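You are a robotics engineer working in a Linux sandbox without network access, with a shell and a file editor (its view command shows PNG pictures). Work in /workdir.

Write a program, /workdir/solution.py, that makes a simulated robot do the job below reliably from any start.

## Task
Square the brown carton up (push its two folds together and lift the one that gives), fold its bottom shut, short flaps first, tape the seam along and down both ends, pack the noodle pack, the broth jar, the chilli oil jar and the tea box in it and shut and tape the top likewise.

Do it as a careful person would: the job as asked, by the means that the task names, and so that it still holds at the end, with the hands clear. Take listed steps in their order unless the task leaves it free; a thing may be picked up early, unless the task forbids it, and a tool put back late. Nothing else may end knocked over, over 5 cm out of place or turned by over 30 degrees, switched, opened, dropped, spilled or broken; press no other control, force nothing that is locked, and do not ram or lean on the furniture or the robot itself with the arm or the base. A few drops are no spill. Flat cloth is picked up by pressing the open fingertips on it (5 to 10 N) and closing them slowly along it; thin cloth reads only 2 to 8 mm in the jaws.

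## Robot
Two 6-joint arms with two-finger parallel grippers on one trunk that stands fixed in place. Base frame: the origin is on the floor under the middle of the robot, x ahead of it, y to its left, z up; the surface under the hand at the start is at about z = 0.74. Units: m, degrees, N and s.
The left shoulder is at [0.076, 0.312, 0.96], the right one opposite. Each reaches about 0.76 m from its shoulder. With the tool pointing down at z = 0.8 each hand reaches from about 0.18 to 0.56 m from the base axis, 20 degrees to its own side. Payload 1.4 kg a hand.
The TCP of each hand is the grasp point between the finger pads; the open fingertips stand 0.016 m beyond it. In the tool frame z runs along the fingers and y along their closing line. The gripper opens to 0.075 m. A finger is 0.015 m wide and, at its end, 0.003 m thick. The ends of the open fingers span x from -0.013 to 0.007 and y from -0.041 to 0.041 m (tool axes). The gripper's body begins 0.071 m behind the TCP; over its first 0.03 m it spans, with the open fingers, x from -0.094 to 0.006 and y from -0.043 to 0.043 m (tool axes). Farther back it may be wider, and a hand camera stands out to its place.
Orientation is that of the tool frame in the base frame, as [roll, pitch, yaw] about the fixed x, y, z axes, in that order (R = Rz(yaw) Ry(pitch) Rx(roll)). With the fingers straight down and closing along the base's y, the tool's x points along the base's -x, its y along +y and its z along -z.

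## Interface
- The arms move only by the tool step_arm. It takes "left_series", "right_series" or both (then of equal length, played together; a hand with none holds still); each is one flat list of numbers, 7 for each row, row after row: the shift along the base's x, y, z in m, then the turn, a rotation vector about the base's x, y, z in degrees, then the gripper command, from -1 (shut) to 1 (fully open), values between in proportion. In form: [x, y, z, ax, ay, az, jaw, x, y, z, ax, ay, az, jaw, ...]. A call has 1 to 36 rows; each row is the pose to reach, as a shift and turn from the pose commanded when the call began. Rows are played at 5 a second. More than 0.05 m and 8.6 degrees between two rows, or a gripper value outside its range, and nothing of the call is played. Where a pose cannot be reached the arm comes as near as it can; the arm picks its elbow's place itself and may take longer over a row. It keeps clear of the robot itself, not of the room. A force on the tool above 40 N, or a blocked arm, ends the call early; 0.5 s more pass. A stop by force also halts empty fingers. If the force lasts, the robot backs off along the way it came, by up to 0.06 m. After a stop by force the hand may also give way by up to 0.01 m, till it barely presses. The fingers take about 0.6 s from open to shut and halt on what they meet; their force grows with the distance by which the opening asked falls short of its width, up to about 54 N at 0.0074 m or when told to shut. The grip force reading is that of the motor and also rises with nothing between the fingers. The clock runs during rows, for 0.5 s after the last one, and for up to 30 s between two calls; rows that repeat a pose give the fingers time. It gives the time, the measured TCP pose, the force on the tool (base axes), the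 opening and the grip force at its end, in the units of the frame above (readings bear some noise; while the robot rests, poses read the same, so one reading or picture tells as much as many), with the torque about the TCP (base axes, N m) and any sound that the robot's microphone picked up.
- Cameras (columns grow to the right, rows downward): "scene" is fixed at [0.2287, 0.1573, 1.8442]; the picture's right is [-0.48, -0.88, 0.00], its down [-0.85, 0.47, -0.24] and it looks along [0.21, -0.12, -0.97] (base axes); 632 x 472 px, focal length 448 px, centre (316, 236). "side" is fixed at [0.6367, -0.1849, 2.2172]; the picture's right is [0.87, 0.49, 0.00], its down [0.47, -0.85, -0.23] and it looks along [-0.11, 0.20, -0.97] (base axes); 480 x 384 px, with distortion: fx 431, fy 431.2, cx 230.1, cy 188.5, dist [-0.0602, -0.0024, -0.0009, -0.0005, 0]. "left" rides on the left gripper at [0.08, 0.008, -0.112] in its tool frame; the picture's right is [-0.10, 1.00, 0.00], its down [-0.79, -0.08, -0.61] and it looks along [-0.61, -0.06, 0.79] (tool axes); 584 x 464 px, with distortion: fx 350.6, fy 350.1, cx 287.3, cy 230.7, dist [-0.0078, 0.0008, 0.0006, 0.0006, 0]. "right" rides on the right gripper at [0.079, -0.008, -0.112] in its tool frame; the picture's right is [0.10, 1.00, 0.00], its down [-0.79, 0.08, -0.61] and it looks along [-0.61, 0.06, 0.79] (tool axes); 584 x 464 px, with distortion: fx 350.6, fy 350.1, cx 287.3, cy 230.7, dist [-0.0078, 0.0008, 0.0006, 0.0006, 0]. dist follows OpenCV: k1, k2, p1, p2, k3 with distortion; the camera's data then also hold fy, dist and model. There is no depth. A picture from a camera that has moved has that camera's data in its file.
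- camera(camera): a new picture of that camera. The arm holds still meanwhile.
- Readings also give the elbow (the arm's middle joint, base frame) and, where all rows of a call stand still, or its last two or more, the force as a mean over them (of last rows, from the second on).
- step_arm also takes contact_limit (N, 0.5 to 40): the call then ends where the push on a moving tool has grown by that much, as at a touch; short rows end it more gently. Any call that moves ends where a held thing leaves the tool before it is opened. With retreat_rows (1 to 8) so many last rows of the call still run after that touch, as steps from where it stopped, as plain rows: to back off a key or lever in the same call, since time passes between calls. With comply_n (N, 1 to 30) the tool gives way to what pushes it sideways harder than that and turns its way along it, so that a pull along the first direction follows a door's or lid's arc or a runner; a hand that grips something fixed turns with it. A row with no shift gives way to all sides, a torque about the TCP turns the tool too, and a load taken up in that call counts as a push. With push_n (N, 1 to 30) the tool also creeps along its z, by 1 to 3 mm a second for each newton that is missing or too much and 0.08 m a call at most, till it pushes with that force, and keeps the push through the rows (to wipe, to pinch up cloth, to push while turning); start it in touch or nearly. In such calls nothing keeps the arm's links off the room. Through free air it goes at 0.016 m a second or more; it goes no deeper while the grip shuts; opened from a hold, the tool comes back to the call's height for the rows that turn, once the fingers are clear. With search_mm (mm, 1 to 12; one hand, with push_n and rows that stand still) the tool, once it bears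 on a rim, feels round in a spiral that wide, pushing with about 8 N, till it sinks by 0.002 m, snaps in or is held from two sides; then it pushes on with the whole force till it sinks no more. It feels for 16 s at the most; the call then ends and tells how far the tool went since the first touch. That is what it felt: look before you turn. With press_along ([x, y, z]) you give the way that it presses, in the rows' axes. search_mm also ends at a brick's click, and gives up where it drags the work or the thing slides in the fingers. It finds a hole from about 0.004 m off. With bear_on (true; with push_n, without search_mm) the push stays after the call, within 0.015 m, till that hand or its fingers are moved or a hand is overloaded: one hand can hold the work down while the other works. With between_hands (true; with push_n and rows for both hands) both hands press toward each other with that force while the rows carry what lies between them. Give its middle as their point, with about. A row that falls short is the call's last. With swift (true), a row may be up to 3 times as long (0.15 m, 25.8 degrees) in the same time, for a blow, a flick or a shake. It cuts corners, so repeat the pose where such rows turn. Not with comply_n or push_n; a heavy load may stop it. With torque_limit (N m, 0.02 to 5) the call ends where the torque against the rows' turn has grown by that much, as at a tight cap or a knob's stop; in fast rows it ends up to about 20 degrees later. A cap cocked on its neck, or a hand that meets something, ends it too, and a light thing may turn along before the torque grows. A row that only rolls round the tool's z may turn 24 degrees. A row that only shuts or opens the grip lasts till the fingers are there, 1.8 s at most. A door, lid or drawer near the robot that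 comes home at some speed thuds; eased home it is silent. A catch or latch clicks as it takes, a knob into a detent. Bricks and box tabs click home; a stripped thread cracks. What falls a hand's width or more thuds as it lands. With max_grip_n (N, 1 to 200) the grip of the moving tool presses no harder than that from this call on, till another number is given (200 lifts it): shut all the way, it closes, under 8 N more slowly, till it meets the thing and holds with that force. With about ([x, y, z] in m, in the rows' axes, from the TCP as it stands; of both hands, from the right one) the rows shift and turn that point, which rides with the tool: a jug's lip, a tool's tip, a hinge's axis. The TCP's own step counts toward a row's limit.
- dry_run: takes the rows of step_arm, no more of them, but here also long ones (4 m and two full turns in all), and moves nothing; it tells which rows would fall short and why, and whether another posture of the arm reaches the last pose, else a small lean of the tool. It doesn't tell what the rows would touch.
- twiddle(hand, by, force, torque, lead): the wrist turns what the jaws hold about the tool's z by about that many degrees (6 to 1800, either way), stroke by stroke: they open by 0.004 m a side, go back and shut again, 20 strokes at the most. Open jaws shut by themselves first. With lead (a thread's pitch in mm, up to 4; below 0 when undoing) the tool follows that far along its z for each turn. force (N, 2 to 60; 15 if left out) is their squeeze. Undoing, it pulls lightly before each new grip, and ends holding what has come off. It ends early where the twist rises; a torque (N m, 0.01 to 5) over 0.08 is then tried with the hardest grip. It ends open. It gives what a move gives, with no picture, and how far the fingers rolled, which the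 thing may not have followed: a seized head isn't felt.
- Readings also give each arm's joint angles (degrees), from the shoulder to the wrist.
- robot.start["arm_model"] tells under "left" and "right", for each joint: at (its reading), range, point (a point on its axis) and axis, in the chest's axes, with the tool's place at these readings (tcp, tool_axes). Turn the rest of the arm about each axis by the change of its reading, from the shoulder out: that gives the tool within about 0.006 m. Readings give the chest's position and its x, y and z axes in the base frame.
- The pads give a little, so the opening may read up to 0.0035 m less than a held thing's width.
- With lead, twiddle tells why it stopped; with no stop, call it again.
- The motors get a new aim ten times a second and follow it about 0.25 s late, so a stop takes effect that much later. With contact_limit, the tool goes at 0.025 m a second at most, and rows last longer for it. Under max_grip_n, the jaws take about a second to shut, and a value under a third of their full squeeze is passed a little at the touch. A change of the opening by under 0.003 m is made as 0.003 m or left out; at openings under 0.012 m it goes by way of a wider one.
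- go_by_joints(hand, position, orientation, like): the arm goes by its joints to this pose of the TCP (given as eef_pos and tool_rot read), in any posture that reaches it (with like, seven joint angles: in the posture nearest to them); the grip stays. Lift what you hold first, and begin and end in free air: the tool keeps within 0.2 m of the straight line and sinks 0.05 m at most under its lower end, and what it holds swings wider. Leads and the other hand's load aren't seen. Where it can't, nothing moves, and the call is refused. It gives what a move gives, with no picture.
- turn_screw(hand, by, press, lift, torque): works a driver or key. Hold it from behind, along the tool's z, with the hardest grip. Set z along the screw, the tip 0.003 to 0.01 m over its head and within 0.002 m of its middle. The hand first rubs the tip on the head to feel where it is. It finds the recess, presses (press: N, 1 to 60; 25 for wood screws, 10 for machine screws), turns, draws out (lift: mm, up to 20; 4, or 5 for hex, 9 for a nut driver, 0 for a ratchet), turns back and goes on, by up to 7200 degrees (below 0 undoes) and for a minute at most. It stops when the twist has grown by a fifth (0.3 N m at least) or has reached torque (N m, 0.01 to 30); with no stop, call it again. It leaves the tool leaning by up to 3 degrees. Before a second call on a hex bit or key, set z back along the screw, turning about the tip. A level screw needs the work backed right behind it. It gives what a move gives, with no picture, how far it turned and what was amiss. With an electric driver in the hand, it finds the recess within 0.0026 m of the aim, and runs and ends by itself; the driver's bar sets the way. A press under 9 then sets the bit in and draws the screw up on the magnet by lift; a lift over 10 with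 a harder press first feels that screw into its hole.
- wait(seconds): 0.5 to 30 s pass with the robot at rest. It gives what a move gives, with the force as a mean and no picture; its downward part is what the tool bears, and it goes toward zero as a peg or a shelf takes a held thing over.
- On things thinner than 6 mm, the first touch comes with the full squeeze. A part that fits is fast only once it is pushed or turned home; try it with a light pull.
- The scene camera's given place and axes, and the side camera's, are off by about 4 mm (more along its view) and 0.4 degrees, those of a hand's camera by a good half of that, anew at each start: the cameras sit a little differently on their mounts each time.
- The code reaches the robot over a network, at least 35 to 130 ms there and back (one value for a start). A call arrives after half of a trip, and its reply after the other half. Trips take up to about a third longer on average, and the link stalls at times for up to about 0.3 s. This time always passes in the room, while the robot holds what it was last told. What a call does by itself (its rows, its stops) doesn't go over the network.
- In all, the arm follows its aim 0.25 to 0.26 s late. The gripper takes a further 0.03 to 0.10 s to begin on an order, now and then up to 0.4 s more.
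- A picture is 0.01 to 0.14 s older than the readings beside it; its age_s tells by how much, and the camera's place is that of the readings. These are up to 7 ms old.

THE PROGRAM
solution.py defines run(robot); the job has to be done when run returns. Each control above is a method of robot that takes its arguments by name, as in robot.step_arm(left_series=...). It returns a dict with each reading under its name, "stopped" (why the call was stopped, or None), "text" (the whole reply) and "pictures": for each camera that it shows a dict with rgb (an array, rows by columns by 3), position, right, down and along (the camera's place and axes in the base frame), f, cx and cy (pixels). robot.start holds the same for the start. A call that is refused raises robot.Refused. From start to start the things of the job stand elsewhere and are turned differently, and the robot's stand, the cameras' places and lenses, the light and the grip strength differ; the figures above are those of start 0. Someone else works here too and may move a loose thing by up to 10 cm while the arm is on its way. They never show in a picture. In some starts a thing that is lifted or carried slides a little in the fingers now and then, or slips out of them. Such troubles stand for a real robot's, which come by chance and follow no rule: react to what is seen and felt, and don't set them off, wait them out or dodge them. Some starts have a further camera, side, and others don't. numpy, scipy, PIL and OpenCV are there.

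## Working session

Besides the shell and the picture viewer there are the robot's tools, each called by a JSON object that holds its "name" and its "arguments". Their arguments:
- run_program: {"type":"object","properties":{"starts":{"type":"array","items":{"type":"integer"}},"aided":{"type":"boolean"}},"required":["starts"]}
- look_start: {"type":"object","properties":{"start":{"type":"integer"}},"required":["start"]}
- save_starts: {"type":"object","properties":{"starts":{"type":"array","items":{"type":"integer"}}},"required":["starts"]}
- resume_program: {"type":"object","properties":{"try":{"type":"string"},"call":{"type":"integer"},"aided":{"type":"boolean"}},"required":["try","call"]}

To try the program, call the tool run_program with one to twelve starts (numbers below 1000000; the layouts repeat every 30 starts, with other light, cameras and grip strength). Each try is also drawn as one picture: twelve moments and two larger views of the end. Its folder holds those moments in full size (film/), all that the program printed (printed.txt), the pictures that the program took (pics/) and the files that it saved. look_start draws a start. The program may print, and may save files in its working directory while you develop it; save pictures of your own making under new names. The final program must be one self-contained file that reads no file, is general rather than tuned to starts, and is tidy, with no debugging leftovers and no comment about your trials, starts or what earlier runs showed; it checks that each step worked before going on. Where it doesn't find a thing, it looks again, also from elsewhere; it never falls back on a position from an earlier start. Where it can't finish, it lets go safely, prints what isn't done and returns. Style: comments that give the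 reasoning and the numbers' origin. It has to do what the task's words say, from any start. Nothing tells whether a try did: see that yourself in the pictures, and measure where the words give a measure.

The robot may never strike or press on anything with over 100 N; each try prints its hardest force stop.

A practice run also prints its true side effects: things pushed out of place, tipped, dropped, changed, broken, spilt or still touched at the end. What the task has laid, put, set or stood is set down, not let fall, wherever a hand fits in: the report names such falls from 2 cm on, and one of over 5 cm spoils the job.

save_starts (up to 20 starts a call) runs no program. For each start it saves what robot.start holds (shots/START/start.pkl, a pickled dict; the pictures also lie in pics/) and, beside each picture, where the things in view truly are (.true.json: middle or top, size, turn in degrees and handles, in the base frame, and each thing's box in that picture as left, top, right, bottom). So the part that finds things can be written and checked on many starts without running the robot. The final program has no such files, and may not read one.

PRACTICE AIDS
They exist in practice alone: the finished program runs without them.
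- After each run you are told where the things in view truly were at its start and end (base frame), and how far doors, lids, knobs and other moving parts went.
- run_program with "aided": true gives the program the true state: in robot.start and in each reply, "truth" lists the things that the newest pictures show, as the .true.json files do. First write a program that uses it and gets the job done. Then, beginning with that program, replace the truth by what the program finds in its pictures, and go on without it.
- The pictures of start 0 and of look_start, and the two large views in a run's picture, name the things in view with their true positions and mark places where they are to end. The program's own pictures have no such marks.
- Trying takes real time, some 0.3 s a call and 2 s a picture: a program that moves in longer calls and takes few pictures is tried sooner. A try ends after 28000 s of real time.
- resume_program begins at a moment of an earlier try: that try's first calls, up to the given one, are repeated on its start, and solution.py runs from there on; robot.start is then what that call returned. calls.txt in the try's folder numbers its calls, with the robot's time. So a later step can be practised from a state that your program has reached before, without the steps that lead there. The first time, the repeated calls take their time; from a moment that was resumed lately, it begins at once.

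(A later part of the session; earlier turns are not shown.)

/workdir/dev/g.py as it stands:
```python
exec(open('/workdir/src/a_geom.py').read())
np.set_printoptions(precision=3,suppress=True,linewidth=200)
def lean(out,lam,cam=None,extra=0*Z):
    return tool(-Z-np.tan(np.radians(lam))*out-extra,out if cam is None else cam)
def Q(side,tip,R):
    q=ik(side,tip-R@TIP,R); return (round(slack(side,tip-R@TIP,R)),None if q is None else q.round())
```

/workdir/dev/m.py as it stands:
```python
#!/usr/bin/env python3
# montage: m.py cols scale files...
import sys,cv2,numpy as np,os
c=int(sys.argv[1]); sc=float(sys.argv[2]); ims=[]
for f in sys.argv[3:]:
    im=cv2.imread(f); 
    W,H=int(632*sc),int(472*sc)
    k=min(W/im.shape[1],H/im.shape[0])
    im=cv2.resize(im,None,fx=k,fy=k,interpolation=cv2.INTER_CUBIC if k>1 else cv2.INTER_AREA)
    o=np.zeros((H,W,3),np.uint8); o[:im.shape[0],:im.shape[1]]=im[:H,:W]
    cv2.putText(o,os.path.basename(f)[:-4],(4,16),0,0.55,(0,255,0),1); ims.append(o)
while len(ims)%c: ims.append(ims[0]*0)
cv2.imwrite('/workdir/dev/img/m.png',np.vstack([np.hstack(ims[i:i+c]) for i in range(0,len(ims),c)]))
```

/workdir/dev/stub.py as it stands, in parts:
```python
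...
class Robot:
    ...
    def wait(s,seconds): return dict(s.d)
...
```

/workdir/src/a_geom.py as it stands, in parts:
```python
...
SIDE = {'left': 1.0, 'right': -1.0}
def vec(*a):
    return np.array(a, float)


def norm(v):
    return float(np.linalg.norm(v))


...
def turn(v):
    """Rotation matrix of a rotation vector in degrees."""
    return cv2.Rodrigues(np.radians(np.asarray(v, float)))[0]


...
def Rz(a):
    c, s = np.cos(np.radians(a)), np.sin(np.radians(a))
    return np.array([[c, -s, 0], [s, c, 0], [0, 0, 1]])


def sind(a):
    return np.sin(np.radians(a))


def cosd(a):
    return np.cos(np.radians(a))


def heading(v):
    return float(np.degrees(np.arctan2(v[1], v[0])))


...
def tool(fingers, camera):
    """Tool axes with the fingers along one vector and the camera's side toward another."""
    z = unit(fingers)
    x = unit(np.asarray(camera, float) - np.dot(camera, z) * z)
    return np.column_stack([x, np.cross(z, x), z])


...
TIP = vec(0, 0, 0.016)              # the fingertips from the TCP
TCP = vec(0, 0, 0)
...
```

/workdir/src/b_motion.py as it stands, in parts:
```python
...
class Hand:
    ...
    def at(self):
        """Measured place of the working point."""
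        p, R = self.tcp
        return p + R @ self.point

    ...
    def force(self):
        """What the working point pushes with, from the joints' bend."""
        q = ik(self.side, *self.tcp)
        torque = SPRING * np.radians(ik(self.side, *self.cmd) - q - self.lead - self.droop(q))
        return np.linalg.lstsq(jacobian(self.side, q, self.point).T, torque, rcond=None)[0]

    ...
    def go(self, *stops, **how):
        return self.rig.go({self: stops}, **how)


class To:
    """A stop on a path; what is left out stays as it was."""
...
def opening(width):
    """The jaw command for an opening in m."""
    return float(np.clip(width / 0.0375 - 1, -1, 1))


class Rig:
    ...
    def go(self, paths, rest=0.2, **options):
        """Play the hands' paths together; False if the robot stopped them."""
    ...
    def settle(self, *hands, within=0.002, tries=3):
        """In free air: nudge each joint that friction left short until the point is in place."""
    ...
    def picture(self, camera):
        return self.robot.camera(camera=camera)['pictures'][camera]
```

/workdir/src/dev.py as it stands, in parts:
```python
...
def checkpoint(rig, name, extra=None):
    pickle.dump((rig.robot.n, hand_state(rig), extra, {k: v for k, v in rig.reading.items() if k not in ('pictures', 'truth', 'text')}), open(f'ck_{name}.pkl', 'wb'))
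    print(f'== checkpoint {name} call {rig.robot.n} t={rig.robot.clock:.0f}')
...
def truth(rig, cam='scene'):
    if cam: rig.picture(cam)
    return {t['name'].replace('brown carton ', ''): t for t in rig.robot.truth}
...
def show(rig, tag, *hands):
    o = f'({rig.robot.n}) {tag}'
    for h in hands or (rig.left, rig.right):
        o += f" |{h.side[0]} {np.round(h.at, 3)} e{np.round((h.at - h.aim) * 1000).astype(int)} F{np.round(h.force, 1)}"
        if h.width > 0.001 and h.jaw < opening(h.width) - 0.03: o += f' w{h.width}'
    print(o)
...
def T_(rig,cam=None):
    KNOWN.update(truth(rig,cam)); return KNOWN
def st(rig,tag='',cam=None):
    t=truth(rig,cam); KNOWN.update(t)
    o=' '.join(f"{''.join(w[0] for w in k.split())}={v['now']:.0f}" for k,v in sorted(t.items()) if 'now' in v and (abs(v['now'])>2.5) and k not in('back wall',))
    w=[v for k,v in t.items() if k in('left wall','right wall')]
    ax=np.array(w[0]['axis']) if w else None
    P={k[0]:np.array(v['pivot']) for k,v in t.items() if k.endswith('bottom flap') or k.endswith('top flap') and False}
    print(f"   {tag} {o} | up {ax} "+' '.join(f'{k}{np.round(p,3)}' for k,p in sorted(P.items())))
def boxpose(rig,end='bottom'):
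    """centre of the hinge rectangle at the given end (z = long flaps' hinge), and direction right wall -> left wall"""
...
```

{"name": "resume_program", "arguments": {"try": "runs/026_start0", "call": 123, "aided": true}}

```text
start 0: the program ran to its end; ended at 260 s after 9 calls; force stops 0; side effects: kit carton is still touched; kit carton back is still touched; kit carton back bottom is still touched; kit carton front bottom is still touched; picture: runs/027_start0/film.png
truly, at the start (base frame, m): brown carton middle [0.494, 0.032, 0.742], turned -79.0 degrees; noodle pack middle [0.526, 0.315, 0.761], turned 98.0 degrees; brown carton inside top [0.455, 0.024, 0.813], turned -79.0 degrees; broth jar middle [0.611, -0.252, 0.773], turned -84.0 degrees; chilli oil jar middle [0.682, -0.185, 0.769], turned -12.0 degrees; tea box middle [0.739, 0.296, 0.77], turned -172.0 degrees; red tape gun middle [0.588, -0.437, 0.769], turned -8.0 degrees; brown carton right bottom flap middle [0.453, -0.16, 0.744], turned to -0.0 degrees (shut 90.0, open 0.0); brown carton back bottom flap middle [0.441, -0.121, 0.751], turned to 0.0 degrees (shut 90.0, open 0.0)
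truly, at the end (base frame, m): brown carton middle [0.347, -0.043, 0.856], turned -39.0 degrees; noodle pack middle [0.526, 0.315, 0.761], turned 98.0 degrees; brown carton inside top [0.393, 0.012, 0.896], turned -39.0 degrees; broth jar middle [0.611, -0.252, 0.773], turned -84.0 degrees; chilli oil jar middle [0.682, -0.185, 0.769], turned -12.0 degrees; tea box middle [0.739, 0.296, 0.77], turned -172.0 degrees; brown carton back bottom flap middle [0.435, 0.063, 0.937], turned to 9.1 degrees (shut 90.0, open 0.0); brown carton front bottom flap middle [0.355, -0.034, 0.936], turned to 20.0 degrees (shut 90.0, open 0.0); brown carton back wall middle [0.438, 0.068, 0.856], turned to 90.1 degrees (shut 90.0, open 0.0); brown carton left bottom flap middle [0.334, 0.061, 0.903], turned to 81.5 degrees (shut 90.0, open 0.0); brown carton right bottom flap middle [0.452, -0.036, 0.904], turned to 81.2 degrees (shut 90.0, open 0.0); brown carton front top flap middle [0.347, -0.043, 0.775], turned to -0.1 degrees (shut 90.0, open 0.0); brown carton back top flap middle [0.438, 0.067, 0.775], turned to 1.4 degrees (shut 90.0, open 0.0); brown carton left wall middle [0.306, 0.083, 0.856], turned to 89.9 degrees (shut 90.0, open 0.0); brown carton right wall middle [0.479, -0.059, 0.856], turned to 89.9 degrees (shut 90.0, open 0.0); brown carton left top flap middle [0.306, 0.083, 0.779], turned to -0.3 degrees (shut 90.0, open 0.0)
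truly, parts that move: brown carton right bottom flap turns from 90 (shut) to 0 (open) degrees: -0 at the start, -0 to 82 on the way, 81.2 at the end; brown carton back bottom flap turns from 90 (shut) to 0 (open) degrees: 0 at the start, -3.3 to 21.9 on the way, 9.1 at the end; brown carton left bottom flap turns from 90 (shut) to 0 (open) degrees: 81.5 at the start, 81.5 to 82 on the way, 81.5 at the end; brown carton left wall turns from 90 (shut) to 0 (open) degrees: 87.3 at the start, 87.3 to 89.9 on the way, 89.9 at the end; brown carton right wall turns from 90 (shut) to 0 (open) degrees: 87.3 at the start, 87.3 to 89.9 on the way, 89.9 at the end; brown carton front bottom flap turns from 90 (shut) to 0 (open) degrees: -1.3 at the start, -1.3 to 20 on the way, 20 at the end; brown carton left top flap turns from 90 (shut) to 0 (open) degrees: -0.3 at the start, -0.3 to -0.3 on the way, -0.3 at the end; brown carton right top flap turns from 90 (shut) to 0 (open) degrees: 0.6 at the start, 0.6 to 0.6 on the way, 0.6 at the end
3 0.898] r[ 0.478 -0.059  0.898]
(128) th37 F10.0 now28 r0.034 |l [0.422 0.056 0.947] e[ 6  7 -3] F[-9.  -7.7 -3.9] |r [ 0.341 -0.034  0.92 ] e[-22 -16 -30] F[ 8.5  7.2 -0.9]
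    bbf=21 fbf=9 lbf=82 lw=90 rbf=82 rw=90 | up [0. 0. 1.] b[0.438 0.067 0.902] f[ 0.347 -0.044  0.902] l[0.306 0.083 0.898] r[ 0.479 -0.059  0.898]
(129) th42 F12.2 now33 r0.029 |l [0.423 0.055 0.943] e[10 10 -3] F[ -7.9 -10.6  -7. ] |r [ 0.341 -0.035  0.914] e[-26 -20 -33] F[ 8.8  8.4 -3.1]
    bbf=22 fbf=11 lbf=82 lw=90 rbf=82 rw=90 | up [0. 0. 1.] b[0.438 0.067 0.902] f[ 0.347 -0.044  0.902] l[0.306 0.082 0.898] r[ 0.479 -0.06   0.898]
(130) th47 F14.6 now39 r0.023 |l [0.425 0.056 0.936] e[14 13 -8] F[ -8.4 -12.1  -8.5] |r [ 0.34  -0.035  0.91 ] e[-28 -23 -34] F[10.  10.3 -6. ]
    bbf=22 fbf=13 lbf=82 lw=90 rbf=82 rw=90 | up [0. 0. 1.] b[0.438 0.067 0.902] f[ 0.347 -0.044  0.902] l[0.306 0.082 0.898] r[ 0.479 -0.06   0.898]
(131) th53 F17.1 now54 r0.014 |l [0.428 0.058 0.924] e[ 19  19 -16] F[ -9.3 -13.3  -9.7] |r [ 0.34  -0.036  0.904] e[-32 -27 -36] F[ 9.5 10.3 -8.9]
    bbf=22 fbf=16 lbf=82 lw=90 rbf=82 rw=90 | up [0. 0. 1.] b[0.438 0.067 0.902] f[ 0.347 -0.044  0.902] l[0.306 0.082 0.898] r[ 0.479 -0.06   0.898]
solution.py:478: RuntimeWarning: invalid value encountered in arcsin
  now=np.degrees(np.arctan2(a,b)+np.arcsin(.005/r))
(132) th68 F16.6 nownan r0.004 |l [0.432 0.065 0.907] e[ 28  33 -21] F[ -6.3 -13.2 -12.8] |r [ 0.339 -0.036  0.9  ] e[-37 -34 -27] F[  7.7   8.3 -15.9]
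    bbf=9 fbf=20 lbf=82 lw=90 rbf=81 rw=90 | up [0. 0. 1.] b[0.438 0.068 0.902] f[ 0.347 -0.043  0.902] l[0.306 0.083 0.898] r[ 0.479 -0.059  0.898]
  r = _umath_linalg.det(a, signature=signature)
  File "scipy/spatial/transform/_rotation.pyx", line 1159, in scipy.spatial.transform._rotation.Rotation.from_matrix
    u, s, vh = gufunc(a, signature=signature)
               ~~~~~~^^^^^^^^^^^^^^^^^^^^^^^^
    raise LinAlgError("SVD did not converge")
numpy.linalg.LinAlgError: SVD did not converge

slack 124l:11
```

```bash
cd /workdir; head -9 runs/027_start0/printed.txt | cut -c1-170; ls runs/027_start0/film; python3 dev/m.py 3 1.3 $(ls runs/027_start0/film/* | sed -n '3p;7p;12p')
```

```text
(125) th14 F3.0 now12 r0.049 |l [0.431 0.068 0.953] e[ 2  3 -5] F[-4.  -2.2  1.4] |r [ 0.347 -0.036  0.95 ] e[-4 -2 -8] F[2.4 1.6 1.6]
    bbf=4 fbf=6 lbf=82 lw=88 rbf=81 rw=88 | up [0. 0. 1.] b[0.438 0.067 0.902] f[ 0.344 -0.041  0.902] l[0.304 0.084 0.898] r[ 0.478 -0.057  0.898]
(126) th26 F4.3 now17 r0.045 |l [0.428 0.064 0.952] e[ 6  8 -2] F[-4.3 -5.8 -1. ] |r [ 0.347 -0.035  0.94 ] e[-11  -8 -15] F[4.9 4.7 0.1]
    bbf=10 fbf=10 lbf=82 lw=88 rbf=81 rw=88 | up [0. 0. 1.] b[0.438 0.067 0.902] f[ 0.345 -0.042  0.902] l[0.305 0.084 0.898] r[ 0.478 -0.058  0.898]
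(127) th31 F8.0 now23 r0.040 |l [0.425 0.059 0.949] e[ 5  7 -3] F[-6.  -7.8 -2.5] |r [ 0.344 -0.034  0.931] e[-16 -11 -21] F[ 6.2  5.5 -0.3]
    bbf=15 fbf=10 lbf=82 lw=89 rbf=81 rw=89 | up [0. 0. 1.] b[0.438 0.067 0.902] f[ 0.346 -0.043  0.902] l[0.305 0.083 0.898] r[ 0.478 -0.059  0.898]
(128) th37 F10.0 now28 r0.034 |l [0.422 0.056 0.947] e[ 6  7 -3] F[-9.  -7.7 -3.9] |r [ 0.341 -0.034  0.92 ] e[-22 -16 -30] F[ 8.5  7.2 -0.9]
    bbf=21 fbf=9 lbf=82 lw=90 rbf=82 rw=90 | up [0. 0. 1.] b[0.438 0.067 0.902] f[ 0.347 -0.044  0.902] l[0.306 0.083 0.898] r[ 0.479 -0.059  0.898]
(129) th42 F12.2 now33 r0.029 |l [0.423 0.055 0.943] e[10 10 -3] F[ -7.9 -10.6  -7. ] |r [ 0.341 -0.035  0.914] e[-26 -20 -33] F[ 8.8  8.4 -3.1]
00_228s.png
01_228s.png
02_240s.png
03_240s.png
04_240s.png
05_240s.png
06_251s.png
07_251s.png
08_251s.png
09_251s.png
10_260s.png
11_260s.png
```

View /workdir/runs/027_start0/film.png

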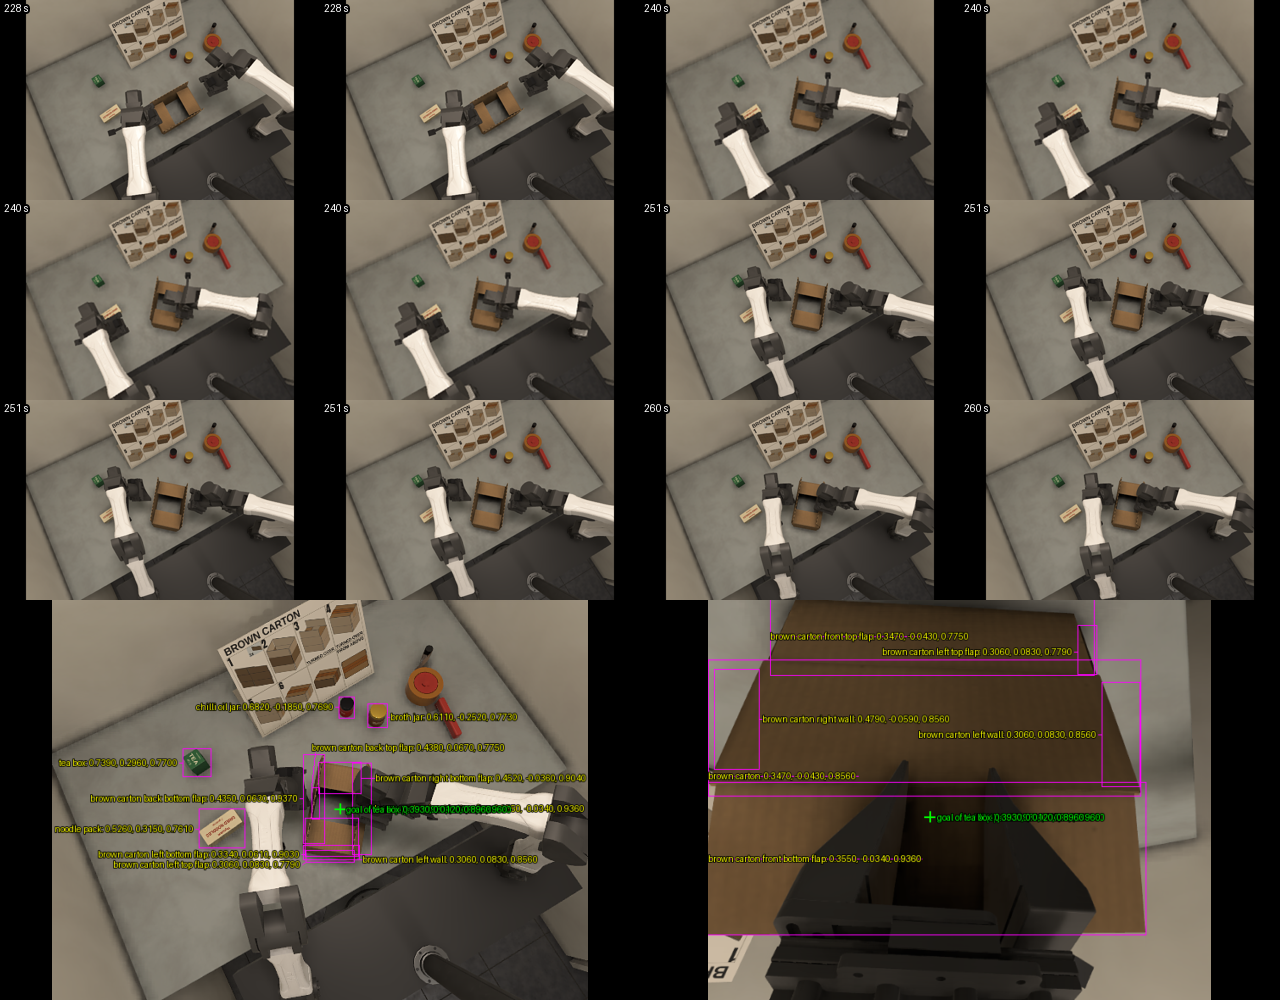

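```bash
cd /workdir
cat > src/r8.py <<'E'
def folder(h,yaw=0,lam=25):
    s=SIDE[h.side]; return Rz(yaw)@tool(-cosd(lam)*Z-s*sind(lam)*Y,s*Y)
def ang(rig):
    t=truth(rig,None); return ' '.join(f"{''.join(w[0] for w in k.split())}={v['now']:.0f}" for k,v in sorted(t.items()) if 'now' in v and ('bottom' in k or k=='left wall'))
def main(rig, extra):
    L,R=rig.left,rig.right; H=(L,R); C,a,yaw=extra; T_(rig,'scene')
    arc=lambda h,th,r=.056:C+SIDE[h.side]*a*(.112-r*sind(th)+.005*cosd(th))+Z*(r*cosd(th)+.005*sind(th))
    nrm=lambda h,th:-SIDE[h.side]*a*cosd(th)-Z*sind(th)
    ori=lambda h,th:folder(h,yaw,50-th/4.5)
    rig.go({h:[To(arc(h,0)+SIDE[h.side]*a*.01,ori(h,0))] for h in H})
    th=0
    for top,hold in ((30,0),(60,0),(90,0),(90,30),(110,0),(135,0),(135,0),(135,30)):
        F=2
        while th<top:
            th=min(th+15,top)
            rig.go({h:[To(arc(h,th),ori(h,th),push=F*nrm(h,th),speed=.04)] for h in H},rest=.2)
            f=[h.force@nrm(h,th) for h in H]; F=np.clip(np.mean(f)+.5,1,10)
        if hold: rig.robot.wait(seconds=hold)
        o=f'top {top} hold {hold} F{np.round(f,1)} {ang(rig)}'
        th=max(top-85,-10)
        rig.go({h:[To(arc(h,t),ori(h,t),push=0*Z,speed=.05) for t in np.linspace(top-20,th,4)] for h in H},rest=1); print(o,'->',ang(rig))
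E
./mk r8.py 022 ready; python3 dev/stub.py | tail -1
```

```text
resume 022_start0 95
slack 
```

{"name": "resume_program", "arguments": {"try": "runs/022_start0", "call": 95, "aided": true}}

```text
start 0: the program ran to its end; ended at 357 s after 59 calls; force stops 0; side effects: none; picture: runs/028_start0/film.png
truly, at the start (base frame, m): brown carton middle [0.494, 0.032, 0.742], turned -79.0 degrees; noodle pack middle [0.526, 0.315, 0.761], turned 98.0 degrees; brown carton inside top [0.455, 0.024, 0.813], turned -79.0 degrees; broth jar middle [0.611, -0.252, 0.773], turned -84.0 degrees; chilli oil jar middle [0.682, -0.185, 0.769], turned -12.0 degrees; tea box middle [0.739, 0.296, 0.77], turned -172.0 degrees; red tape gun middle [0.588, -0.437, 0.769], turned -8.0 degrees; brown carton right bottom flap middle [0.453, -0.16, 0.744], turned to -0.0 degrees (shut 90.0, open 0.0); brown carton back bottom flap middle [0.441, -0.121, 0.751], turned to 0.0 degrees (shut 90.0, open 0.0)
truly, at the end (base frame, m): brown carton middle [0.285, -0.003, 0.856], turned -88.0 degrees; noodle pack middle [0.526, 0.315, 0.761], turned 98.0 degrees; brown carton inside top [0.357, -0.001, 0.896], turned -88.0 degrees; broth jar middle [0.611, -0.252, 0.773], turned -84.0 degrees; chilli oil jar middle [0.682, -0.185, 0.769], turned -12.0 degrees; tea box middle [0.739, 0.296, 0.77], turned -172.0 degrees; brown carton left bottom flap middle [0.353, 0.072, 0.895], turned to 95.5 degrees (shut 90.0, open 0.0); brown carton right bottom flap middle [0.361, -0.081, 0.895], turned to 95.8 degrees (shut 90.0, open 0.0); brown carton left wall middle [0.354, 0.107, 0.856], turned to 87.2 degrees (shut 90.0, open 0.0); brown carton right wall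 middle [0.36, -0.116, 0.856], turned to 87.2 degrees (shut 90.0, open 0.0); brown carton front bottom flap middle [0.284, -0.003, 0.938], turned to -1.5 degrees (shut 90.0, open 0.0); brown carton back bottom flap middle [0.431, -0.005, 0.938], turned to -3.4 degrees (shut 90.0, open 0.0); brown carton back wall middle [0.429, -0.006, 0.856], turned to 92.8 degrees (shut 90.0, open 0.0); brown carton left top flap middle [0.354, 0.108, 0.779], turned to -0.3 degrees (shut 90.0, open 0.0); brown carton front top flap middle [0.285, -0.003, 0.775], turned to -0.0 degrees (shut 90.0, open 0.0); brown carton back top flap middle [0.428, -0.006, 0.775], turned to 1.5 degrees (shut 90.0, open 0.0)
truly, parts that move: brown carton right bottom flap turns from 90 (shut) to 0 (open) degrees: -0 at the start, -0 to 144.4 on the way, 95.8 at the end; brown carton back bottom flap turns from 90 (shut) to 0 (open) degrees: 0 at the start, -3.4 to 0 on the way, -3.4 at the end; brown carton left bottom flap turns from 90 (shut) to 0 (open) degrees: 1.5 at the start, 1.5 to 148.7 on the way, 95.5 at the end; brown carton left wall turns from 90 (shut) to 0 (open) degrees: 86.7 at the start, 86 to 87.3 on the way, 87.2 at the end; brown carton right wall turns from 90 (shut) to 0 (open) degrees: 86.7 at the start, 86 to 87.3 on the way, 87.2 at the end; brown carton front bottom flap turns from 90 (shut) to 0 (open) degrees: 0.6 at the start, -1.6 to 0.6 on the way, -1.5 at the end; brown carton left top flap turns from 90 (shut) to 0 (open) degrees: -0.3 at the start, -0.3 to -0.3 on the way, -0.3 at the end; brown carton right top flap turns from 90 (shut) to 0 (open) degrees: 0.6 at the start, 0.6 to 0.6 on the way, 0.6 at the end
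top 30 hold 0 F[3.9 4.3] bbf=-3 fbf=1 lbf=23 lw=87 rbf=21 -> bbf=-3 fbf=1 lbf=8 lw=87 rbf=7
top 60 hold 0 F[5.7 3.7] bbf=-3 fbf=-0 lbf=55 lw=87 rbf=56 -> bbf=-3 fbf=-0 lbf=26 lw=86 rbf=26
top 90 hold 0 F[4.4 3.5] bbf=-3 fbf=-2 lbf=97 lw=87 rbf=98 -> bbf=-3 fbf=-2 lbf=49 lw=87 rbf=49
top 90 hold 30 F[3.9 2.7] bbf=-3 fbf=-2 lbf=99 lw=87 rbf=96 -> bbf=-3 fbf=-2 lbf=59 lw=87 rbf=56
top 110 hold 0 F[2.5 2.9] bbf=-3 fbf=-2 lbf=120 lw=87 rbf=117 -> bbf=-3 fbf=-2 lbf=64 lw=87 rbf=62
top 135 hold 0 F[2.3 2.5] bbf=-3 fbf=-2 lbf=146 lw=87 rbf=144 -> bbf=-3 fbf=-2 lbf=79 lw=87 rbf=78
top 135 hold 0 F[1.8 1.7] bbf=-3 fbf=-2 lbf=145 lw=87 rbf=143 -> bbf=-3 fbf=-2 lbf=82 lw=87 rbf=80
top 135 hold 30 F[1.2 2.3] bbf=-3 fbf=-2 lbf=149 lw=87 rbf=144 -> bbf=-3 fbf=-2 lbf=96 lw=87 rbf=96
slack
```

```bash
cd /workdir
sed -i 's/for top,hold in (.*):/for top,hold in ((100,10),(100,20),(100,30),(100,60),(100,120),(100,240)):/; s/if hold: rig.robot.wait(seconds=hold)/for _ in range(max(1,hold\/\/30)): rig.robot.wait(seconds=min(hold,30))/' src/r8.py
cat >> src/r8.py <<'E'
    for i in range(3): rig.robot.wait(seconds=30); print(ang(rig))
E
./mk r8.py 022 ready; python3 dev/stub.py | tail -1
```

```text
resume 022_start0 95
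slack 
```

{"name": "resume_program", "arguments": {"try": "runs/022_start0", "call": 95, "aided": true}}

```text
start 0: the program ran to its end; ended at 860 s after 65 calls; force stops 0; side effects: none; picture: runs/029_start0/film.png
truly, at the start (base frame, m): brown carton middle [0.494, 0.032, 0.742], turned -79.0 degrees; noodle pack middle [0.526, 0.315, 0.761], turned 98.0 degrees; brown carton inside top [0.455, 0.024, 0.813], turned -79.0 degrees; broth jar middle [0.611, -0.252, 0.773], turned -84.0 degrees; chilli oil jar middle [0.682, -0.185, 0.769], turned -12.0 degrees; tea box middle [0.739, 0.296, 0.77], turned -172.0 degrees; red tape gun middle [0.588, -0.437, 0.769], turned -8.0 degrees; brown carton right bottom flap middle [0.453, -0.16, 0.744], turned to -0.0 degrees (shut 90.0, open 0.0); brown carton back bottom flap middle [0.441, -0.121, 0.751], turned to 0.0 degrees (shut 90.0, open 0.0)
truly, at the end (base frame, m): brown carton middle [0.282, -0.003, 0.856], turned -88.0 degrees; noodle pack middle [0.526, 0.315, 0.761], turned 98.0 degrees; brown carton inside top [0.354, 0.0, 0.896], turned -88.0 degrees; broth jar middle [0.611, -0.252, 0.773], turned -84.0 degrees; chilli oil jar middle [0.682, -0.185, 0.769], turned -12.0 degrees; tea box middle [0.739, 0.296, 0.77], turned -172.0 degrees; brown carton left bottom flap middle [0.35, 0.075, 0.911], turned to 68.4 degrees (shut 90.0, open 0.0); brown carton right bottom flap middle [0.358, -0.082, 0.912], turned to 67.6 degrees (shut 90.0, open 0.0); brown carton left wall middle [0.35, 0.108, 0.856], turned to 87.2 degrees (shut 90.0, open 0.0); brown carton right wall middle [0.358, -0.115, 0.856], turned to 87.2 degrees (shut 90.0, open 0.0); brown carton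 front bottom flap middle [0.282, -0.003, 0.938], turned to -0.8 degrees (shut 90.0, open 0.0); brown carton back bottom flap middle [0.428, -0.004, 0.938], turned to -3.2 degrees (shut 90.0, open 0.0); brown carton back wall middle [0.426, -0.004, 0.856], turned to 92.8 degrees (shut 90.0, open 0.0); brown carton left top flap middle [0.35, 0.109, 0.779], turned to -0.2 degrees (shut 90.0, open 0.0); brown carton front top flap middle [0.283, -0.003, 0.775], turned to 0.8 degrees (shut 90.0, open 0.0); brown carton back top flap middle [0.425, -0.004, 0.775], turned to 1.3 degrees (shut 90.0, open 0.0)
truly, parts that move: brown carton right bottom flap turns from 90 (shut) to 0 (open) degrees: -0 at the start, -0 to 113.5 on the way, 67.6 at the end; brown carton back bottom flap turns from 90 (shut) to 0 (open) degrees: 0 at the start, -3.4 to 0 on the way, -3.2 at the end; brown carton left bottom flap turns from 90 (shut) to 0 (open) degrees: 1.5 at the start, 1.5 to 114.6 on the way, 68.4 at the end; brown carton left wall turns from 90 (shut) to 0 (open) degrees: 86.7 at the start, 86.7 to 87.3 on the way, 87.2 at the end; brown carton right wall turns from 90 (shut) to 0 (open) degrees: 86.7 at the start, 86.7 to 87.3 on the way, 87.2 at the end; brown carton front bottom flap turns from 90 (shut) to 0 (open) degrees: 0.6 at the start, -0.9 to 0.6 on the way, -0.8 at the end; brown carton left top flap turns from 90 (shut) to 0 (open) degrees: -0.3 at the start, -0.3 to -0.2 on the way, -0.2 at the end; brown carton right top flap turns from 90 (shut) to 0 (open) degrees: 0.6 at the start, 0.5 to 0.6 on the way, 0.5 at the end
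top 100 hold 10 F[2.8 2.8] bbf=-3 fbf=-1 lbf=115 lw=87 rbf=114 -> bbf=-3 fbf=-1 lbf=68 lw=87 rbf=68
top 100 hold 20 F[2.2 3.2] bbf=-3 fbf=-1 lbf=111 lw=87 rbf=108 -> bbf=-3 fbf=-1 lbf=68 lw=87 rbf=68
top 100 hold 30 F[2.4 3. ] bbf=-3 fbf=-1 lbf=110 lw=87 rbf=109 -> bbf=-3 fbf=-1 lbf=68 lw=87 rbf=68
top 100 hold 60 F[2. 3.] bbf=-3 fbf=-1 lbf=108 lw=87 rbf=107 -> bbf=-3 fbf=-1 lbf=68 lw=87 rbf=68
top 100 hold 120 F[2.3 3. ] bbf=-3 fbf=-1 lbf=108 lw=87 rbf=107 -> bbf=-3 fbf=-1 lbf=68 lw=87 rbf=68
top 100 hold 240 F[3.3 0.7] bbf=-3 fbf=-1 lbf=110 lw=87 rbf=109 -> bbf=-3 fbf=-1 lbf=68 lw=87 rbf=68
bbf=-3 fbf=-1 lbf=68 lw=87 rbf=68
bbf=-3 fbf=-1 lbf=68 lw=87 rbf=68
bbf=-3 fbf=-1 lbf=68 lw=87 rbf=68
slack
```

```bash
cd /workdir
cat > src/r9.py <<'E'
def lean(out,lam,cam=None,extra=0*Z):
    return tool(-Z-np.tan(np.radians(lam))*out-extra,out if cam is None else cam)
def fold(rig,C,n,half,ori,until,F,hold):
    L,R=H=rig.left,rig.right; sg=lambda h:SIDE[h.side]
    arc=lambda h,th,r=.056:C+sg(h)*n*(half-r*sind(th)+.005*cosd(th))+Z*(r*cosd(th)+.005*sind(th))
    nrm=lambda h,th:-sg(h)*n*cosd(th)-Z*sind(th)
    now=0
    for i in range(14):
        th=min(now+18,until)
        rig.go({h:[To(arc(h,th),ori(h,th),push=F*nrm(h,th),speed=.04)] for h in H},rest=.2)
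        a,b=half-(L.at-R.at)@n/2,(L.at[2]+R.at[2])/2-C[2]; r=np.hypot(a,b)
        now=np.degrees(np.arctan2(a,b)+np.arctan(.005/r))
        if half<.1: show(rig,f'th{th:.0f} F{F:.1f} now{now:.0f} r{r:.3f} {ang(rig)}')
        F=np.clip(np.mean([h.force@nrm(h,now) for h in H])+.5,1,12)
        if now>until-5 or r<.035: break
    rig.robot.wait(seconds=hold); print(ang(rig))
    rig.go({h:[To(arc(h,t),ori(h,t),push=0*Z,speed=.05) for t in np.linspace(th-15,th*.4,4)]+[To(arc(h,th*.4)+.03*Z+sg(h)*n*.09)] for h in H},rest=.6); st(rig,'rel','scene')
def ang(rig):
    t=truth(rig,None); return ' '.join(f"{''.join(w[0] for w in k.split())}={v['now']:.0f}" for k,v in sorted(t.items()) if 'now' in v and ('bottom' in k))
def main(rig, extra):
    L,R=rig.left,rig.right; H=(L,R); C,a,yaw=extra; T_(rig,'scene'); sg=lambda h:SIDE[h.side]
    fold(rig,C,a,.112,lambda h,th:lean(sg(h)*a,50-th/4.5),140,3,10)
    C,a=boxpose(rig); R.point=TCP; C1=vec(.40,.02,C[2])
    grab=lambda c,b:(c-np.cross(b,Z)*.072+.05*Z,lean(-b,0))
    L.go(To(vec(.38,.30,1.0)))
    p,Rp=grab(C,a); R.go(To(p+.05*Z,Rp,jaw=opening(.05)),To(p,speed=.06),To(jaw=-1,time=1.2),max_grip_n=20)
    st_=[(C+(C1-C)*k,Rz(k*(145-heading(a)))@a) for k in (.33,.66,1)]; b=st_[-1][1]
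    R.go(*[To(*grab(c,b),spin=20) for c,b in st_]); rig.settle(R)
    R.go(To(jaw=opening(.04),time=.8),To(R.aim+.045*Z,speed=.06)); R.point=TIP
    st(rig,'','scene'); C,d=boxpose(rig)
    if norm(C-C1)>.04: C,d=C1,b
    n=np.cross(d,Z); print(C,heading(d))
    ori=lambda h,th:lean(n,45-th/9,d,.5*d) if h is L else lean(-n,55-th/4)
    rig.go({h:[To(C+sg(h)*n*.13+.07*Z,ori(h,0),jaw=-1 if h is L else opening(.04)),To(C+sg(h)*n*.115+.056*Z),To(C+sg(h)*n*.09+.056*Z)] for h in H}); rig.settle(*H)
    checkpoint(rig,'long0',(C,d,n))
    fold(rig,C,n,.072,ori,92,4.5,8)
    checkpoint(rig,'long',(C,d,n))
E
./mk r9.py 022 ready; python3 dev/stub.py | tail -1
```

```text
resume 022_start0 95
slack 104l:-6 105r:0 106r:11 110r:2 112l:-5 112r:6 119l:-6
```

{"name": "resume_program", "arguments": {"try": "runs/022_start0", "call": 95, "aided": true}}

```text
start 0: the program ran to its end; ended at 273 s after 27 calls; force stops 0; side effects: none; picture: runs/030_start0/film.png
truly, at the start (base frame, m): brown carton middle [0.494, 0.032, 0.742], turned -79.0 degrees; noodle pack middle [0.526, 0.315, 0.761], turned 98.0 degrees; brown carton inside top [0.455, 0.024, 0.813], turned -79.0 degrees; broth jar middle [0.611, -0.252, 0.773], turned -84.0 degrees; chilli oil jar middle [0.682, -0.185, 0.769], turned -12.0 degrees; tea box middle [0.739, 0.296, 0.77], turned -172.0 degrees; red tape gun middle [0.588, -0.437, 0.769], turned -8.0 degrees; brown carton right bottom flap middle [0.453, -0.16, 0.744], turned to -0.0 degrees (shut 90.0, open 0.0); brown carton back bottom flap middle [0.441, -0.121, 0.751], turned to 0.0 degrees (shut 90.0, open 0.0)
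truly, at the end (base frame, m): brown carton middle [0.344, -0.041, 0.856], turned -38.0 degrees; noodle pack middle [0.526, 0.315, 0.761], turned 98.0 degrees; brown carton inside top [0.388, 0.016, 0.896], turned -38.0 degrees; broth jar middle [0.611, -0.252, 0.773], turned -84.0 degrees; chilli oil jar middle [0.682, -0.185, 0.769], turned -12.0 degrees; tea box middle [0.739, 0.296, 0.77], turned -172.0 degrees; brown carton back bottom flap middle [0.434, 0.064, 0.937], turned to 8.2 degrees (shut 90.0, open 0.0); brown carton front bottom flap middle [0.345, -0.041, 0.938], turned to 1.4 degrees (shut 90.0, open 0.0); brown carton back wall middle [0.437, 0.068, 0.856], turned to 92.8 degrees (shut 90.0, open 0.0); brown carton left bottom flap middle [0.329, 0.059, 0.895], turned to 94.9 degrees (shut 90.0, open 0.0); brown carton right bottom flap middle [0.452, -0.032, 0.896], turned to 93.9 degrees (shut 90.0, open 0.0); brown carton left wall middle [0.302, 0.082, 0.856], turned to 87.2 degrees (shut 90.0, open 0.0); brown carton back top flap middle [0.437, 0.068, 0.775], turned to 0.2 degrees (shut 90.0, open 0.0); brown carton front top flap middle [0.344, -0.041, 0.775], turned to 0.9 degrees (shut 90.0, open 0.0); brown carton right wall middle [0.479, -0.055, 0.856], turned to 87.2 degrees (shut 90.0, open 0.0); brown carton left top flap middle [0.302, 0.082, 0.779], turned to -0.3 degrees (shut 90.0, open 0.0)
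truly, parts that move: brown carton right bottom flap turns from 90 (shut) to 0 (open) degrees: -0 at the start, -0 to 153.2 on the way, 93.9 at the end; brown carton back bottom flap turns from 90 (shut) to 0 (open) degrees: 0 at the start, -3.4 to 19.9 on the way, 8.2 at the end; brown carton left bottom flap turns from 90 (shut) to 0 (open) degrees: 1.5 at the start, 1.5 to 155.9 on the way, 94.9 at the end; brown carton left wall turns from 90 (shut) to 0 (open) degrees: 86.7 at the start, 86.7 to 87.3 on the way, 87.2 at the end; brown carton right wall turns from 90 (shut) to 0 (open) degrees: 86.7 at the start, 86.7 to 87.3 on the way, 87.2 at the end; brown carton front bottom flap turns from 90 (shut) to 0 (open) degrees: 0.6 at the start, -1.1 to 9.3 on the way, 1.4 at the end; brown carton left top flap turns from 90 (shut) to 0 (open) degrees: -0.3 at the start, -0.3 to -0.3 on the way, -0.3 at the end; brown carton right top flap turns from 90 (shut) to 0 (open) degrees: 0.6 at the start, 0.6 to 0.6 on the way, 0.6 at the end
bbf=-3 fbf=-1 lbf=156 rbf=153
   rel bbf=-3 lbf=101 lw=87 rbf=101 rw=87 | up [0. 0. 1.] b[ 0.422 -0.005  0.902] f[ 0.279 -0.003  0.902] l[0.347 0.108 0.898] r[ 0.354 -0.116  0.898]
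    bbf=-3 lbf=95 lw=87 rbf=95 rw=87 | up [0. 0. 1.] b[0.433 0.07  0.902] f[ 0.342 -0.041  0.902] l[0.297 0.081 0.898] r[ 0.477 -0.052  0.898]
[0.387  0.0145 0.902 ] 143.53971667682003
== checkpoint long0 call 116 t=257
(117) th18 F4.5 now16 r0.050 bbf=10 fbf=9 lbf=95 rbf=95 |l [0.417 0.068 0.957] e[-5  6  0] F[ 4.1 -9.5 -3.7] |r [ 0.346 -0.037  0.946] e[ -5  -3 -11] F[2.6 3.2 0.8]
(118) th34 F5.4 now22 r0.035 bbf=15 fbf=8 lbf=95 rbf=95 |l [0.418 0.063 0.949] e[ 4 12 -2] F[  1.6 -10.7  -5.6] |r [ 0.34  -0.038  0.924] e[-20 -16 -27] F[ 5.   5.4 -0.3]
(119) th40 F8.5 now28 r0.027 bbf=17 fbf=7 lbf=95 rbf=95 |l [0.417 0.061 0.943] e[ 7 15 -5] F[  1.1 -13.2  -8.1] |r [ 0.339 -0.04   0.912] e[-24 -22 -36] F[ 4.5  6.7 -0.7]
bbf=20 fbf=7 lbf=95 rbf=95
   rel bbf=8 lbf=95 lw=87 rbf=94 rw=87 | up [0. 0. 1.] b[0.437 0.068 0.902] f[ 0.344 -0.041  0.902] l[0.302 0.082 0.898] r[ 0.479 -0.055  0.898]
== checkpoint long call 122 t=273
slack 106l:-5 107r:1 110r:2 112l:-3 112r:5 120l:-90
```

```bash
cd /workdir; python3 - <<'E'
exec(open('dev/g.py').read())
C=vec(.39,.015,.902); d=Rz(144)@X; n=np.cross(d,Z)
for lam in (20,30,45):
  for ex in (.3,.5,.8,1.1):
    R=lean(n,lam,d,-ex*d*-1)
    print(lam,ex,[Q('left',C+n*l+Z*z,R) for l,z in ((.11,.06),(.075,.056),(.016,.005))])
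E
```

```text
20 0.3 [(11, array([ 18.,  40.,  53.,  77.,  67., -13.])), (16, array([23., 36., 61., 72., 67., -8.])), (33, array([30., 32., 78., 55., 69., -0.]))]
20 0.5 [(29, array([ 17.,  28.,  74.,  59.,  64., -10.])), (33, array([22., 25., 79., 55., 66., -5.])), (49, array([30., 23., 94., 39., 69.,  3.]))]
20 0.8 [(50, array([16., 16., 94., 38., 62., -5.])), (54, array([21., 14., 98., 34., 65., -1.])), (64, array([ 30.,  13., 111.,  18.,  70.,   7.]))]
20 1.1 [(59, array([ 15.,   9., 107.,  22.,  61.,  -1.])), (63, array([ 21.,   7., 111.,  18.,  65.,   3.])), (52, array([ 30.,   8., 123.,   3.,  72.,  11.]))]
30 0.3 [(3, array([ 15.,  46.,  44.,  85.,  57., -16.])), (11, array([ 19.,  41.,  55.,  77.,  58., -11.])), (31, array([26., 35., 76., 57., 59., -3.]))]
30 0.5 [(22, array([ 14.,  34.,  67.,  66.,  55., -12.])), (29, array([18., 29., 75., 59., 56., -7.])), (47, array([26., 26., 91., 41., 59.,  2.]))]
30 0.8 [(44, array([12., 21., 88., 44., 53., -5.])), (50, array([17., 18., 94., 38., 55.,  0.])), (58, array([ 26.,  17., 109.,  20.,  60.,   9.]))]
30 1.1 [(50, array([ 12.,  14., 103.,  26.,  52.,   1.])), (53, array([ 17.,  11., 108.,  21.,  55.,   6.])), (54, array([ 26.,  11., 121.,   4.,  61.,  14.]))]
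45 0.3 [(-90, None), (-3, array([ 15.,  52.,  41.,  91.,  44., -18.])), (23, array([22., 43., 69., 65., 44., -8.]))]
45 0.5 [(6, array([ 10.,  47.,  51.,  82.,  42., -18.])), (16, array([ 14.,  40.,  63.,  72.,  42., -12.])), (40, array([21., 35., 84., 48., 43., -1.]))]
45 0.8 [(30, array([ 8., 33., 75., 58., 39., -9.])), (38, array([13., 28., 84., 49., 40., -2.])), (42, array([ 20.,  25., 102.,  27.,  44.,   8.]))]
45 1.1 [(36, array([ 7., 24., 92., 38., 38.,  0.])), (39, array([12., 20., 99., 30., 41.,  7.])), (43, array([ 20.,  19., 114.,   9.,  45.,  17.]))]
```

```bash
cd /workdir; cat > src/r10.py <<'E'
def lean(out,lam,cam=None,extra=0*Z):
    return tool(-Z-np.tan(np.radians(lam))*out-extra,out if cam is None else cam)
def fold(rig,C,n,half,ori,until,F,hold):
    L,R=H=rig.left,rig.right; sg=lambda h:SIDE[h.side]
    arc=lambda h,th,r=.056:C+sg(h)*n*(half-r*sind(th)+.005*cosd(th))+Z*(r*cosd(th)+.005*sind(th))
    nrm=lambda h,th:-sg(h)*n*cosd(th)-Z*sind(th)
    now=0; push={h:F*nrm(h,10) for h in H}
    for i in range(16):
        th=min(now+14,until)
        rig.go({h:[To(arc(h,th),ori(h,th),push=push[h],speed=.04)] for h in H},rest=.2)
        a,b=half-(L.at-R.at)@n/2,(L.at[2]+R.at[2])/2-C[2]; r=np.hypot(a,b)
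        last,now=now,np.degrees(np.arctan2(a,b)+np.arctan(.005/r))
        if half<.1: show(rig,f'th{th:.0f} now{now:.0f} r{r:.3f} {ang(rig)}')
        for h in H:
            f=turn(10*np.cross(nrm(h,0),-Z))@h.force; push[h]=f*min(1,14/norm(f))
        if now>until-5 or r<.035: break
    rig.robot.wait(seconds=hold); print(ang(rig)); rig.picture('scene'); checkpoint(rig,'held')
    rig.go({h:[To(arc(h,t),ori(h,t),push=0*Z,speed=.05) for t in np.linspace(th-15,th*.4,4)]+[To(arc(h,th*.4)+.03*Z+sg(h)*n*.09)] for h in H},rest=.6); st(rig,'rel','scene')
def ang(rig):
    t=truth(rig,None); return ' '.join(f"{''.join(w[0] for w in k.split())}={v['now']:.0f}" for k,v in sorted(t.items()) if 'now' in v and ('bottom' in k))
def main(rig, extra):
    L,R=rig.left,rig.right; H=(L,R); C,d,n=extra; T_(rig,'scene'); sg=lambda h:SIDE[h.side]
    ori=lambda h,th:lean(n,35-th/9,d,.8*d) if h is L else lean(-n,55-th/4)
    rig.go({h:[To(C+sg(h)*n*.11+.056*Z,ori(h,0)),To(C+sg(h)*n*.082+.056*Z)] for h in H}); rig.settle(*H)
    fold(rig,C,n,.072,ori,92,6,8)
    checkpoint(rig,'long',(C,d,n))
E
./mk r10.py 030 long0; python3 dev/stub.py | tail -1
```

```text
resume 030_start0 116
slack 
```

{"name": "resume_program", "arguments": {"try": "runs/030_start0", "call": 116, "aided": true}}

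```text
start 0: the program ran to its end; ended at 284 s after 17 calls; force stops 0; side effects: none; picture: runs/031_start0/film.png
truly, at the start (base frame, m): brown carton middle [0.494, 0.032, 0.742], turned -79.0 degrees; noodle pack middle [0.526, 0.315, 0.761], turned 98.0 degrees; brown carton inside top [0.455, 0.024, 0.813], turned -79.0 degrees; broth jar middle [0.611, -0.252, 0.773], turned -84.0 degrees; chilli oil jar middle [0.682, -0.185, 0.769], turned -12.0 degrees; tea box middle [0.739, 0.296, 0.77], turned -172.0 degrees; red tape gun middle [0.588, -0.437, 0.769], turned -8.0 degrees; brown carton right bottom flap middle [0.453, -0.16, 0.744], turned to -0.0 degrees (shut 90.0, open 0.0); brown carton back bottom flap middle [0.441, -0.121, 0.751], turned to 0.0 degrees (shut 90.0, open 0.0)
truly, at the end (base frame, m): brown carton middle [0.34, -0.046, 0.856], turned -36.0 degrees; noodle pack middle [0.526, 0.315, 0.761], turned 98.0 degrees; brown carton inside top [0.382, 0.012, 0.896], turned -36.0 degrees; broth jar middle [0.611, -0.252, 0.773], turned -84.0 degrees; chilli oil jar middle [0.682, -0.185, 0.769], turned -12.0 degrees; tea box middle [0.739, 0.296, 0.77], turned -172.0 degrees; brown carton back bottom flap middle [0.413, 0.043, 0.924], turned to 53.2 degrees (shut 90.0, open 0.0); brown carton front bottom flap middle [0.357, -0.023, 0.924], turned to 53.1 degrees (shut 90.0, open 0.0); brown carton back wall middle [0.43, 0.066, 0.856], turned to 92.8 degrees (shut 90.0, open 0.0); brown carton left bottom flap middle [0.323, 0.054, 0.896], turned to 94.1 degrees (shut 90.0, open 0.0); brown carton right bottom flap middle [0.447, -0.034, 0.897], turned to 92.5 degrees (shut 90.0, open 0.0); brown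 carton left wall middle [0.295, 0.076, 0.856], turned to 87.2 degrees (shut 90.0, open 0.0); brown carton back top flap middle [0.43, 0.066, 0.775], turned to -0.6 degrees (shut 90.0, open 0.0); brown carton right wall middle [0.475, -0.056, 0.856], turned to 87.2 degrees (shut 90.0, open 0.0); brown carton front top flap middle [0.341, -0.045, 0.775], turned to 2.0 degrees (shut 90.0, open 0.0); brown carton left top flap middle [0.295, 0.076, 0.779], turned to -0.3 degrees (shut 90.0, open 0.0)
truly, parts that move: brown carton right bottom flap turns from 90 (shut) to 0 (open) degrees: -0 at the start, -0 to 153.2 on the way, 92.5 at the end; brown carton back bottom flap turns from 90 (shut) to 0 (open) degrees: 0 at the start, -3.4 to 90.4 on the way, 53.2 at the end; brown carton left bottom flap turns from 90 (shut) to 0 (open) degrees: 1.5 at the start, 1.5 to 155.9 on the way, 94.1 at the end; brown carton left wall turns from 90 (shut) to 0 (open) degrees: 86.7 at the start, 86.7 to 87.3 on the way, 87.2 at the end; brown carton right wall turns from 90 (shut) to 0 (open) degrees: 86.7 at the start, 86.7 to 87.3 on the way, 87.2 at the end; brown carton front bottom flap turns from 90 (shut) to 0 (open) degrees: 0.6 at the start, -1.1 to 90.5 on the way, 53.1 at the end; brown carton left top flap turns from 90 (shut) to 0 (open) degrees: -0.3 at the start, -0.3 to -0.3 on the way, -0.3 at the end; brown carton right top flap turns from 90 (shut) to 0 (open) degrees: 0.6 at the start, 0.6 to 0.6 on the way, 0.6 at the end
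(120) th14 now17 r0.056 bbf=10 fbf=13 lbf=95 rbf=95 |l [0.423 0.065 0.956] e[-2 -1 -1] F[-3.4 -5.  -0.4] |r [ 0.352 -0.033  0.957] e[2 3 0] F[1.  2.4 1.2]
(121) th31 now26 r0.056 bbf=15 fbf=26 lbf=95 rbf=95 |l [0.419 0.059 0.956] e[4 6 3] F[-3.5 -8.3 -2.9] |r [ 0.356 -0.024  0.954] e[-3  0  1] F[ 3.4  4.3 -1.2]
(122) th40 now41 r0.057 bbf=35 fbf=39 lbf=95 rbf=95 |l [0.41  0.045 0.949] e[-1 -2  1] F[-2.  -8.6 -4.7] |r [ 0.363 -0.017  0.947] e[ 0  1 -1] F[ 2.7  3.4 -1.3]
(123) th55 now55 r0.056 bbf=58 fbf=52 lbf=95 rbf=95 |l [0.403 0.035 0.937] e[-1 -3 -1] F[-1.4 -7.  -5. ] |r [ 0.367 -0.01   0.939] e[-2 -1  0] F[ 3.9  3.8 -3.1]
(124) th69 now69 r0.055 bbf=74 fbf=71 lbf=95 rbf=95 |l [0.4   0.031 0.926] e[1 0 0] F[-1.5 -6.  -5.5] |r [ 0.373 -0.003  0.926] e[-2 -1 -1] F[ 4.2  3.4 -4.3]
(125) th83 now82 r0.058 bbf=90 fbf=86 lbf=94 rbf=94 |l [0.398 0.026 0.914] e[ 1 -2  1] F[-1.2 -4.9 -5.9] |r [0.379 0.002 0.915] e[2 1 1] F[ 3.4  2.2 -4.9]
(126) th92 now85 r0.058 bbf=90 fbf=90 lbf=94 rbf=94 |l [0.398 0.026 0.913] e[ 1 -2  8] F[-2.8 -4.  -7.9] |r [0.381 0.002 0.91 ] e[3 1 5] F[ 4.5  2.5 -7.5]
(127) th92 now86 r0.058 bbf=90 fbf=90 lbf=94 rbf=94 |l [0.397 0.026 0.912] e[ 1 -1  7] F[ -3.1  -3.3 -10.1] |r [0.382 0.001 0.91 ] e[ 4 -1  5] F[ 4.1  2.  -9.5]
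(128) th92 now87 r0.057 bbf=90 fbf=90 lbf=94 rbf=94 |l [0.397 0.027 0.911] e[ 0 -1  6] F[ -2.5  -2.9 -12.2] |r [0.381 0.001 0.909] e[ 3 -1  4] F[  3.   0. -11.]
(129) th92 now88 r0.057 bbf=90 fbf=90 lbf=94 rbf=94 |l [0.396 0.027 0.91 ] e[ 0 -1  5] F[ -0.7  -3.1 -14.5] |r [ 0.38  -0.     0.908] e[ 2 -2  3] F[  1.7  -2.3 -11.9]
bbf=90 fbf=90 lbf=94 rbf=94
== checkpoint held call 131 t=280
   rel bbf=53 fbf=53 lbf=94 lw=87 rbf=92 rw=87 | up [0. 0. 1.] b[0.43  0.066 0.902] f[ 0.34  -0.046  0.902] l[0.295 0.076 0.898] r[ 0.475 -0.056  0.898]
== checkpoint long call 133 t=284
slack
```

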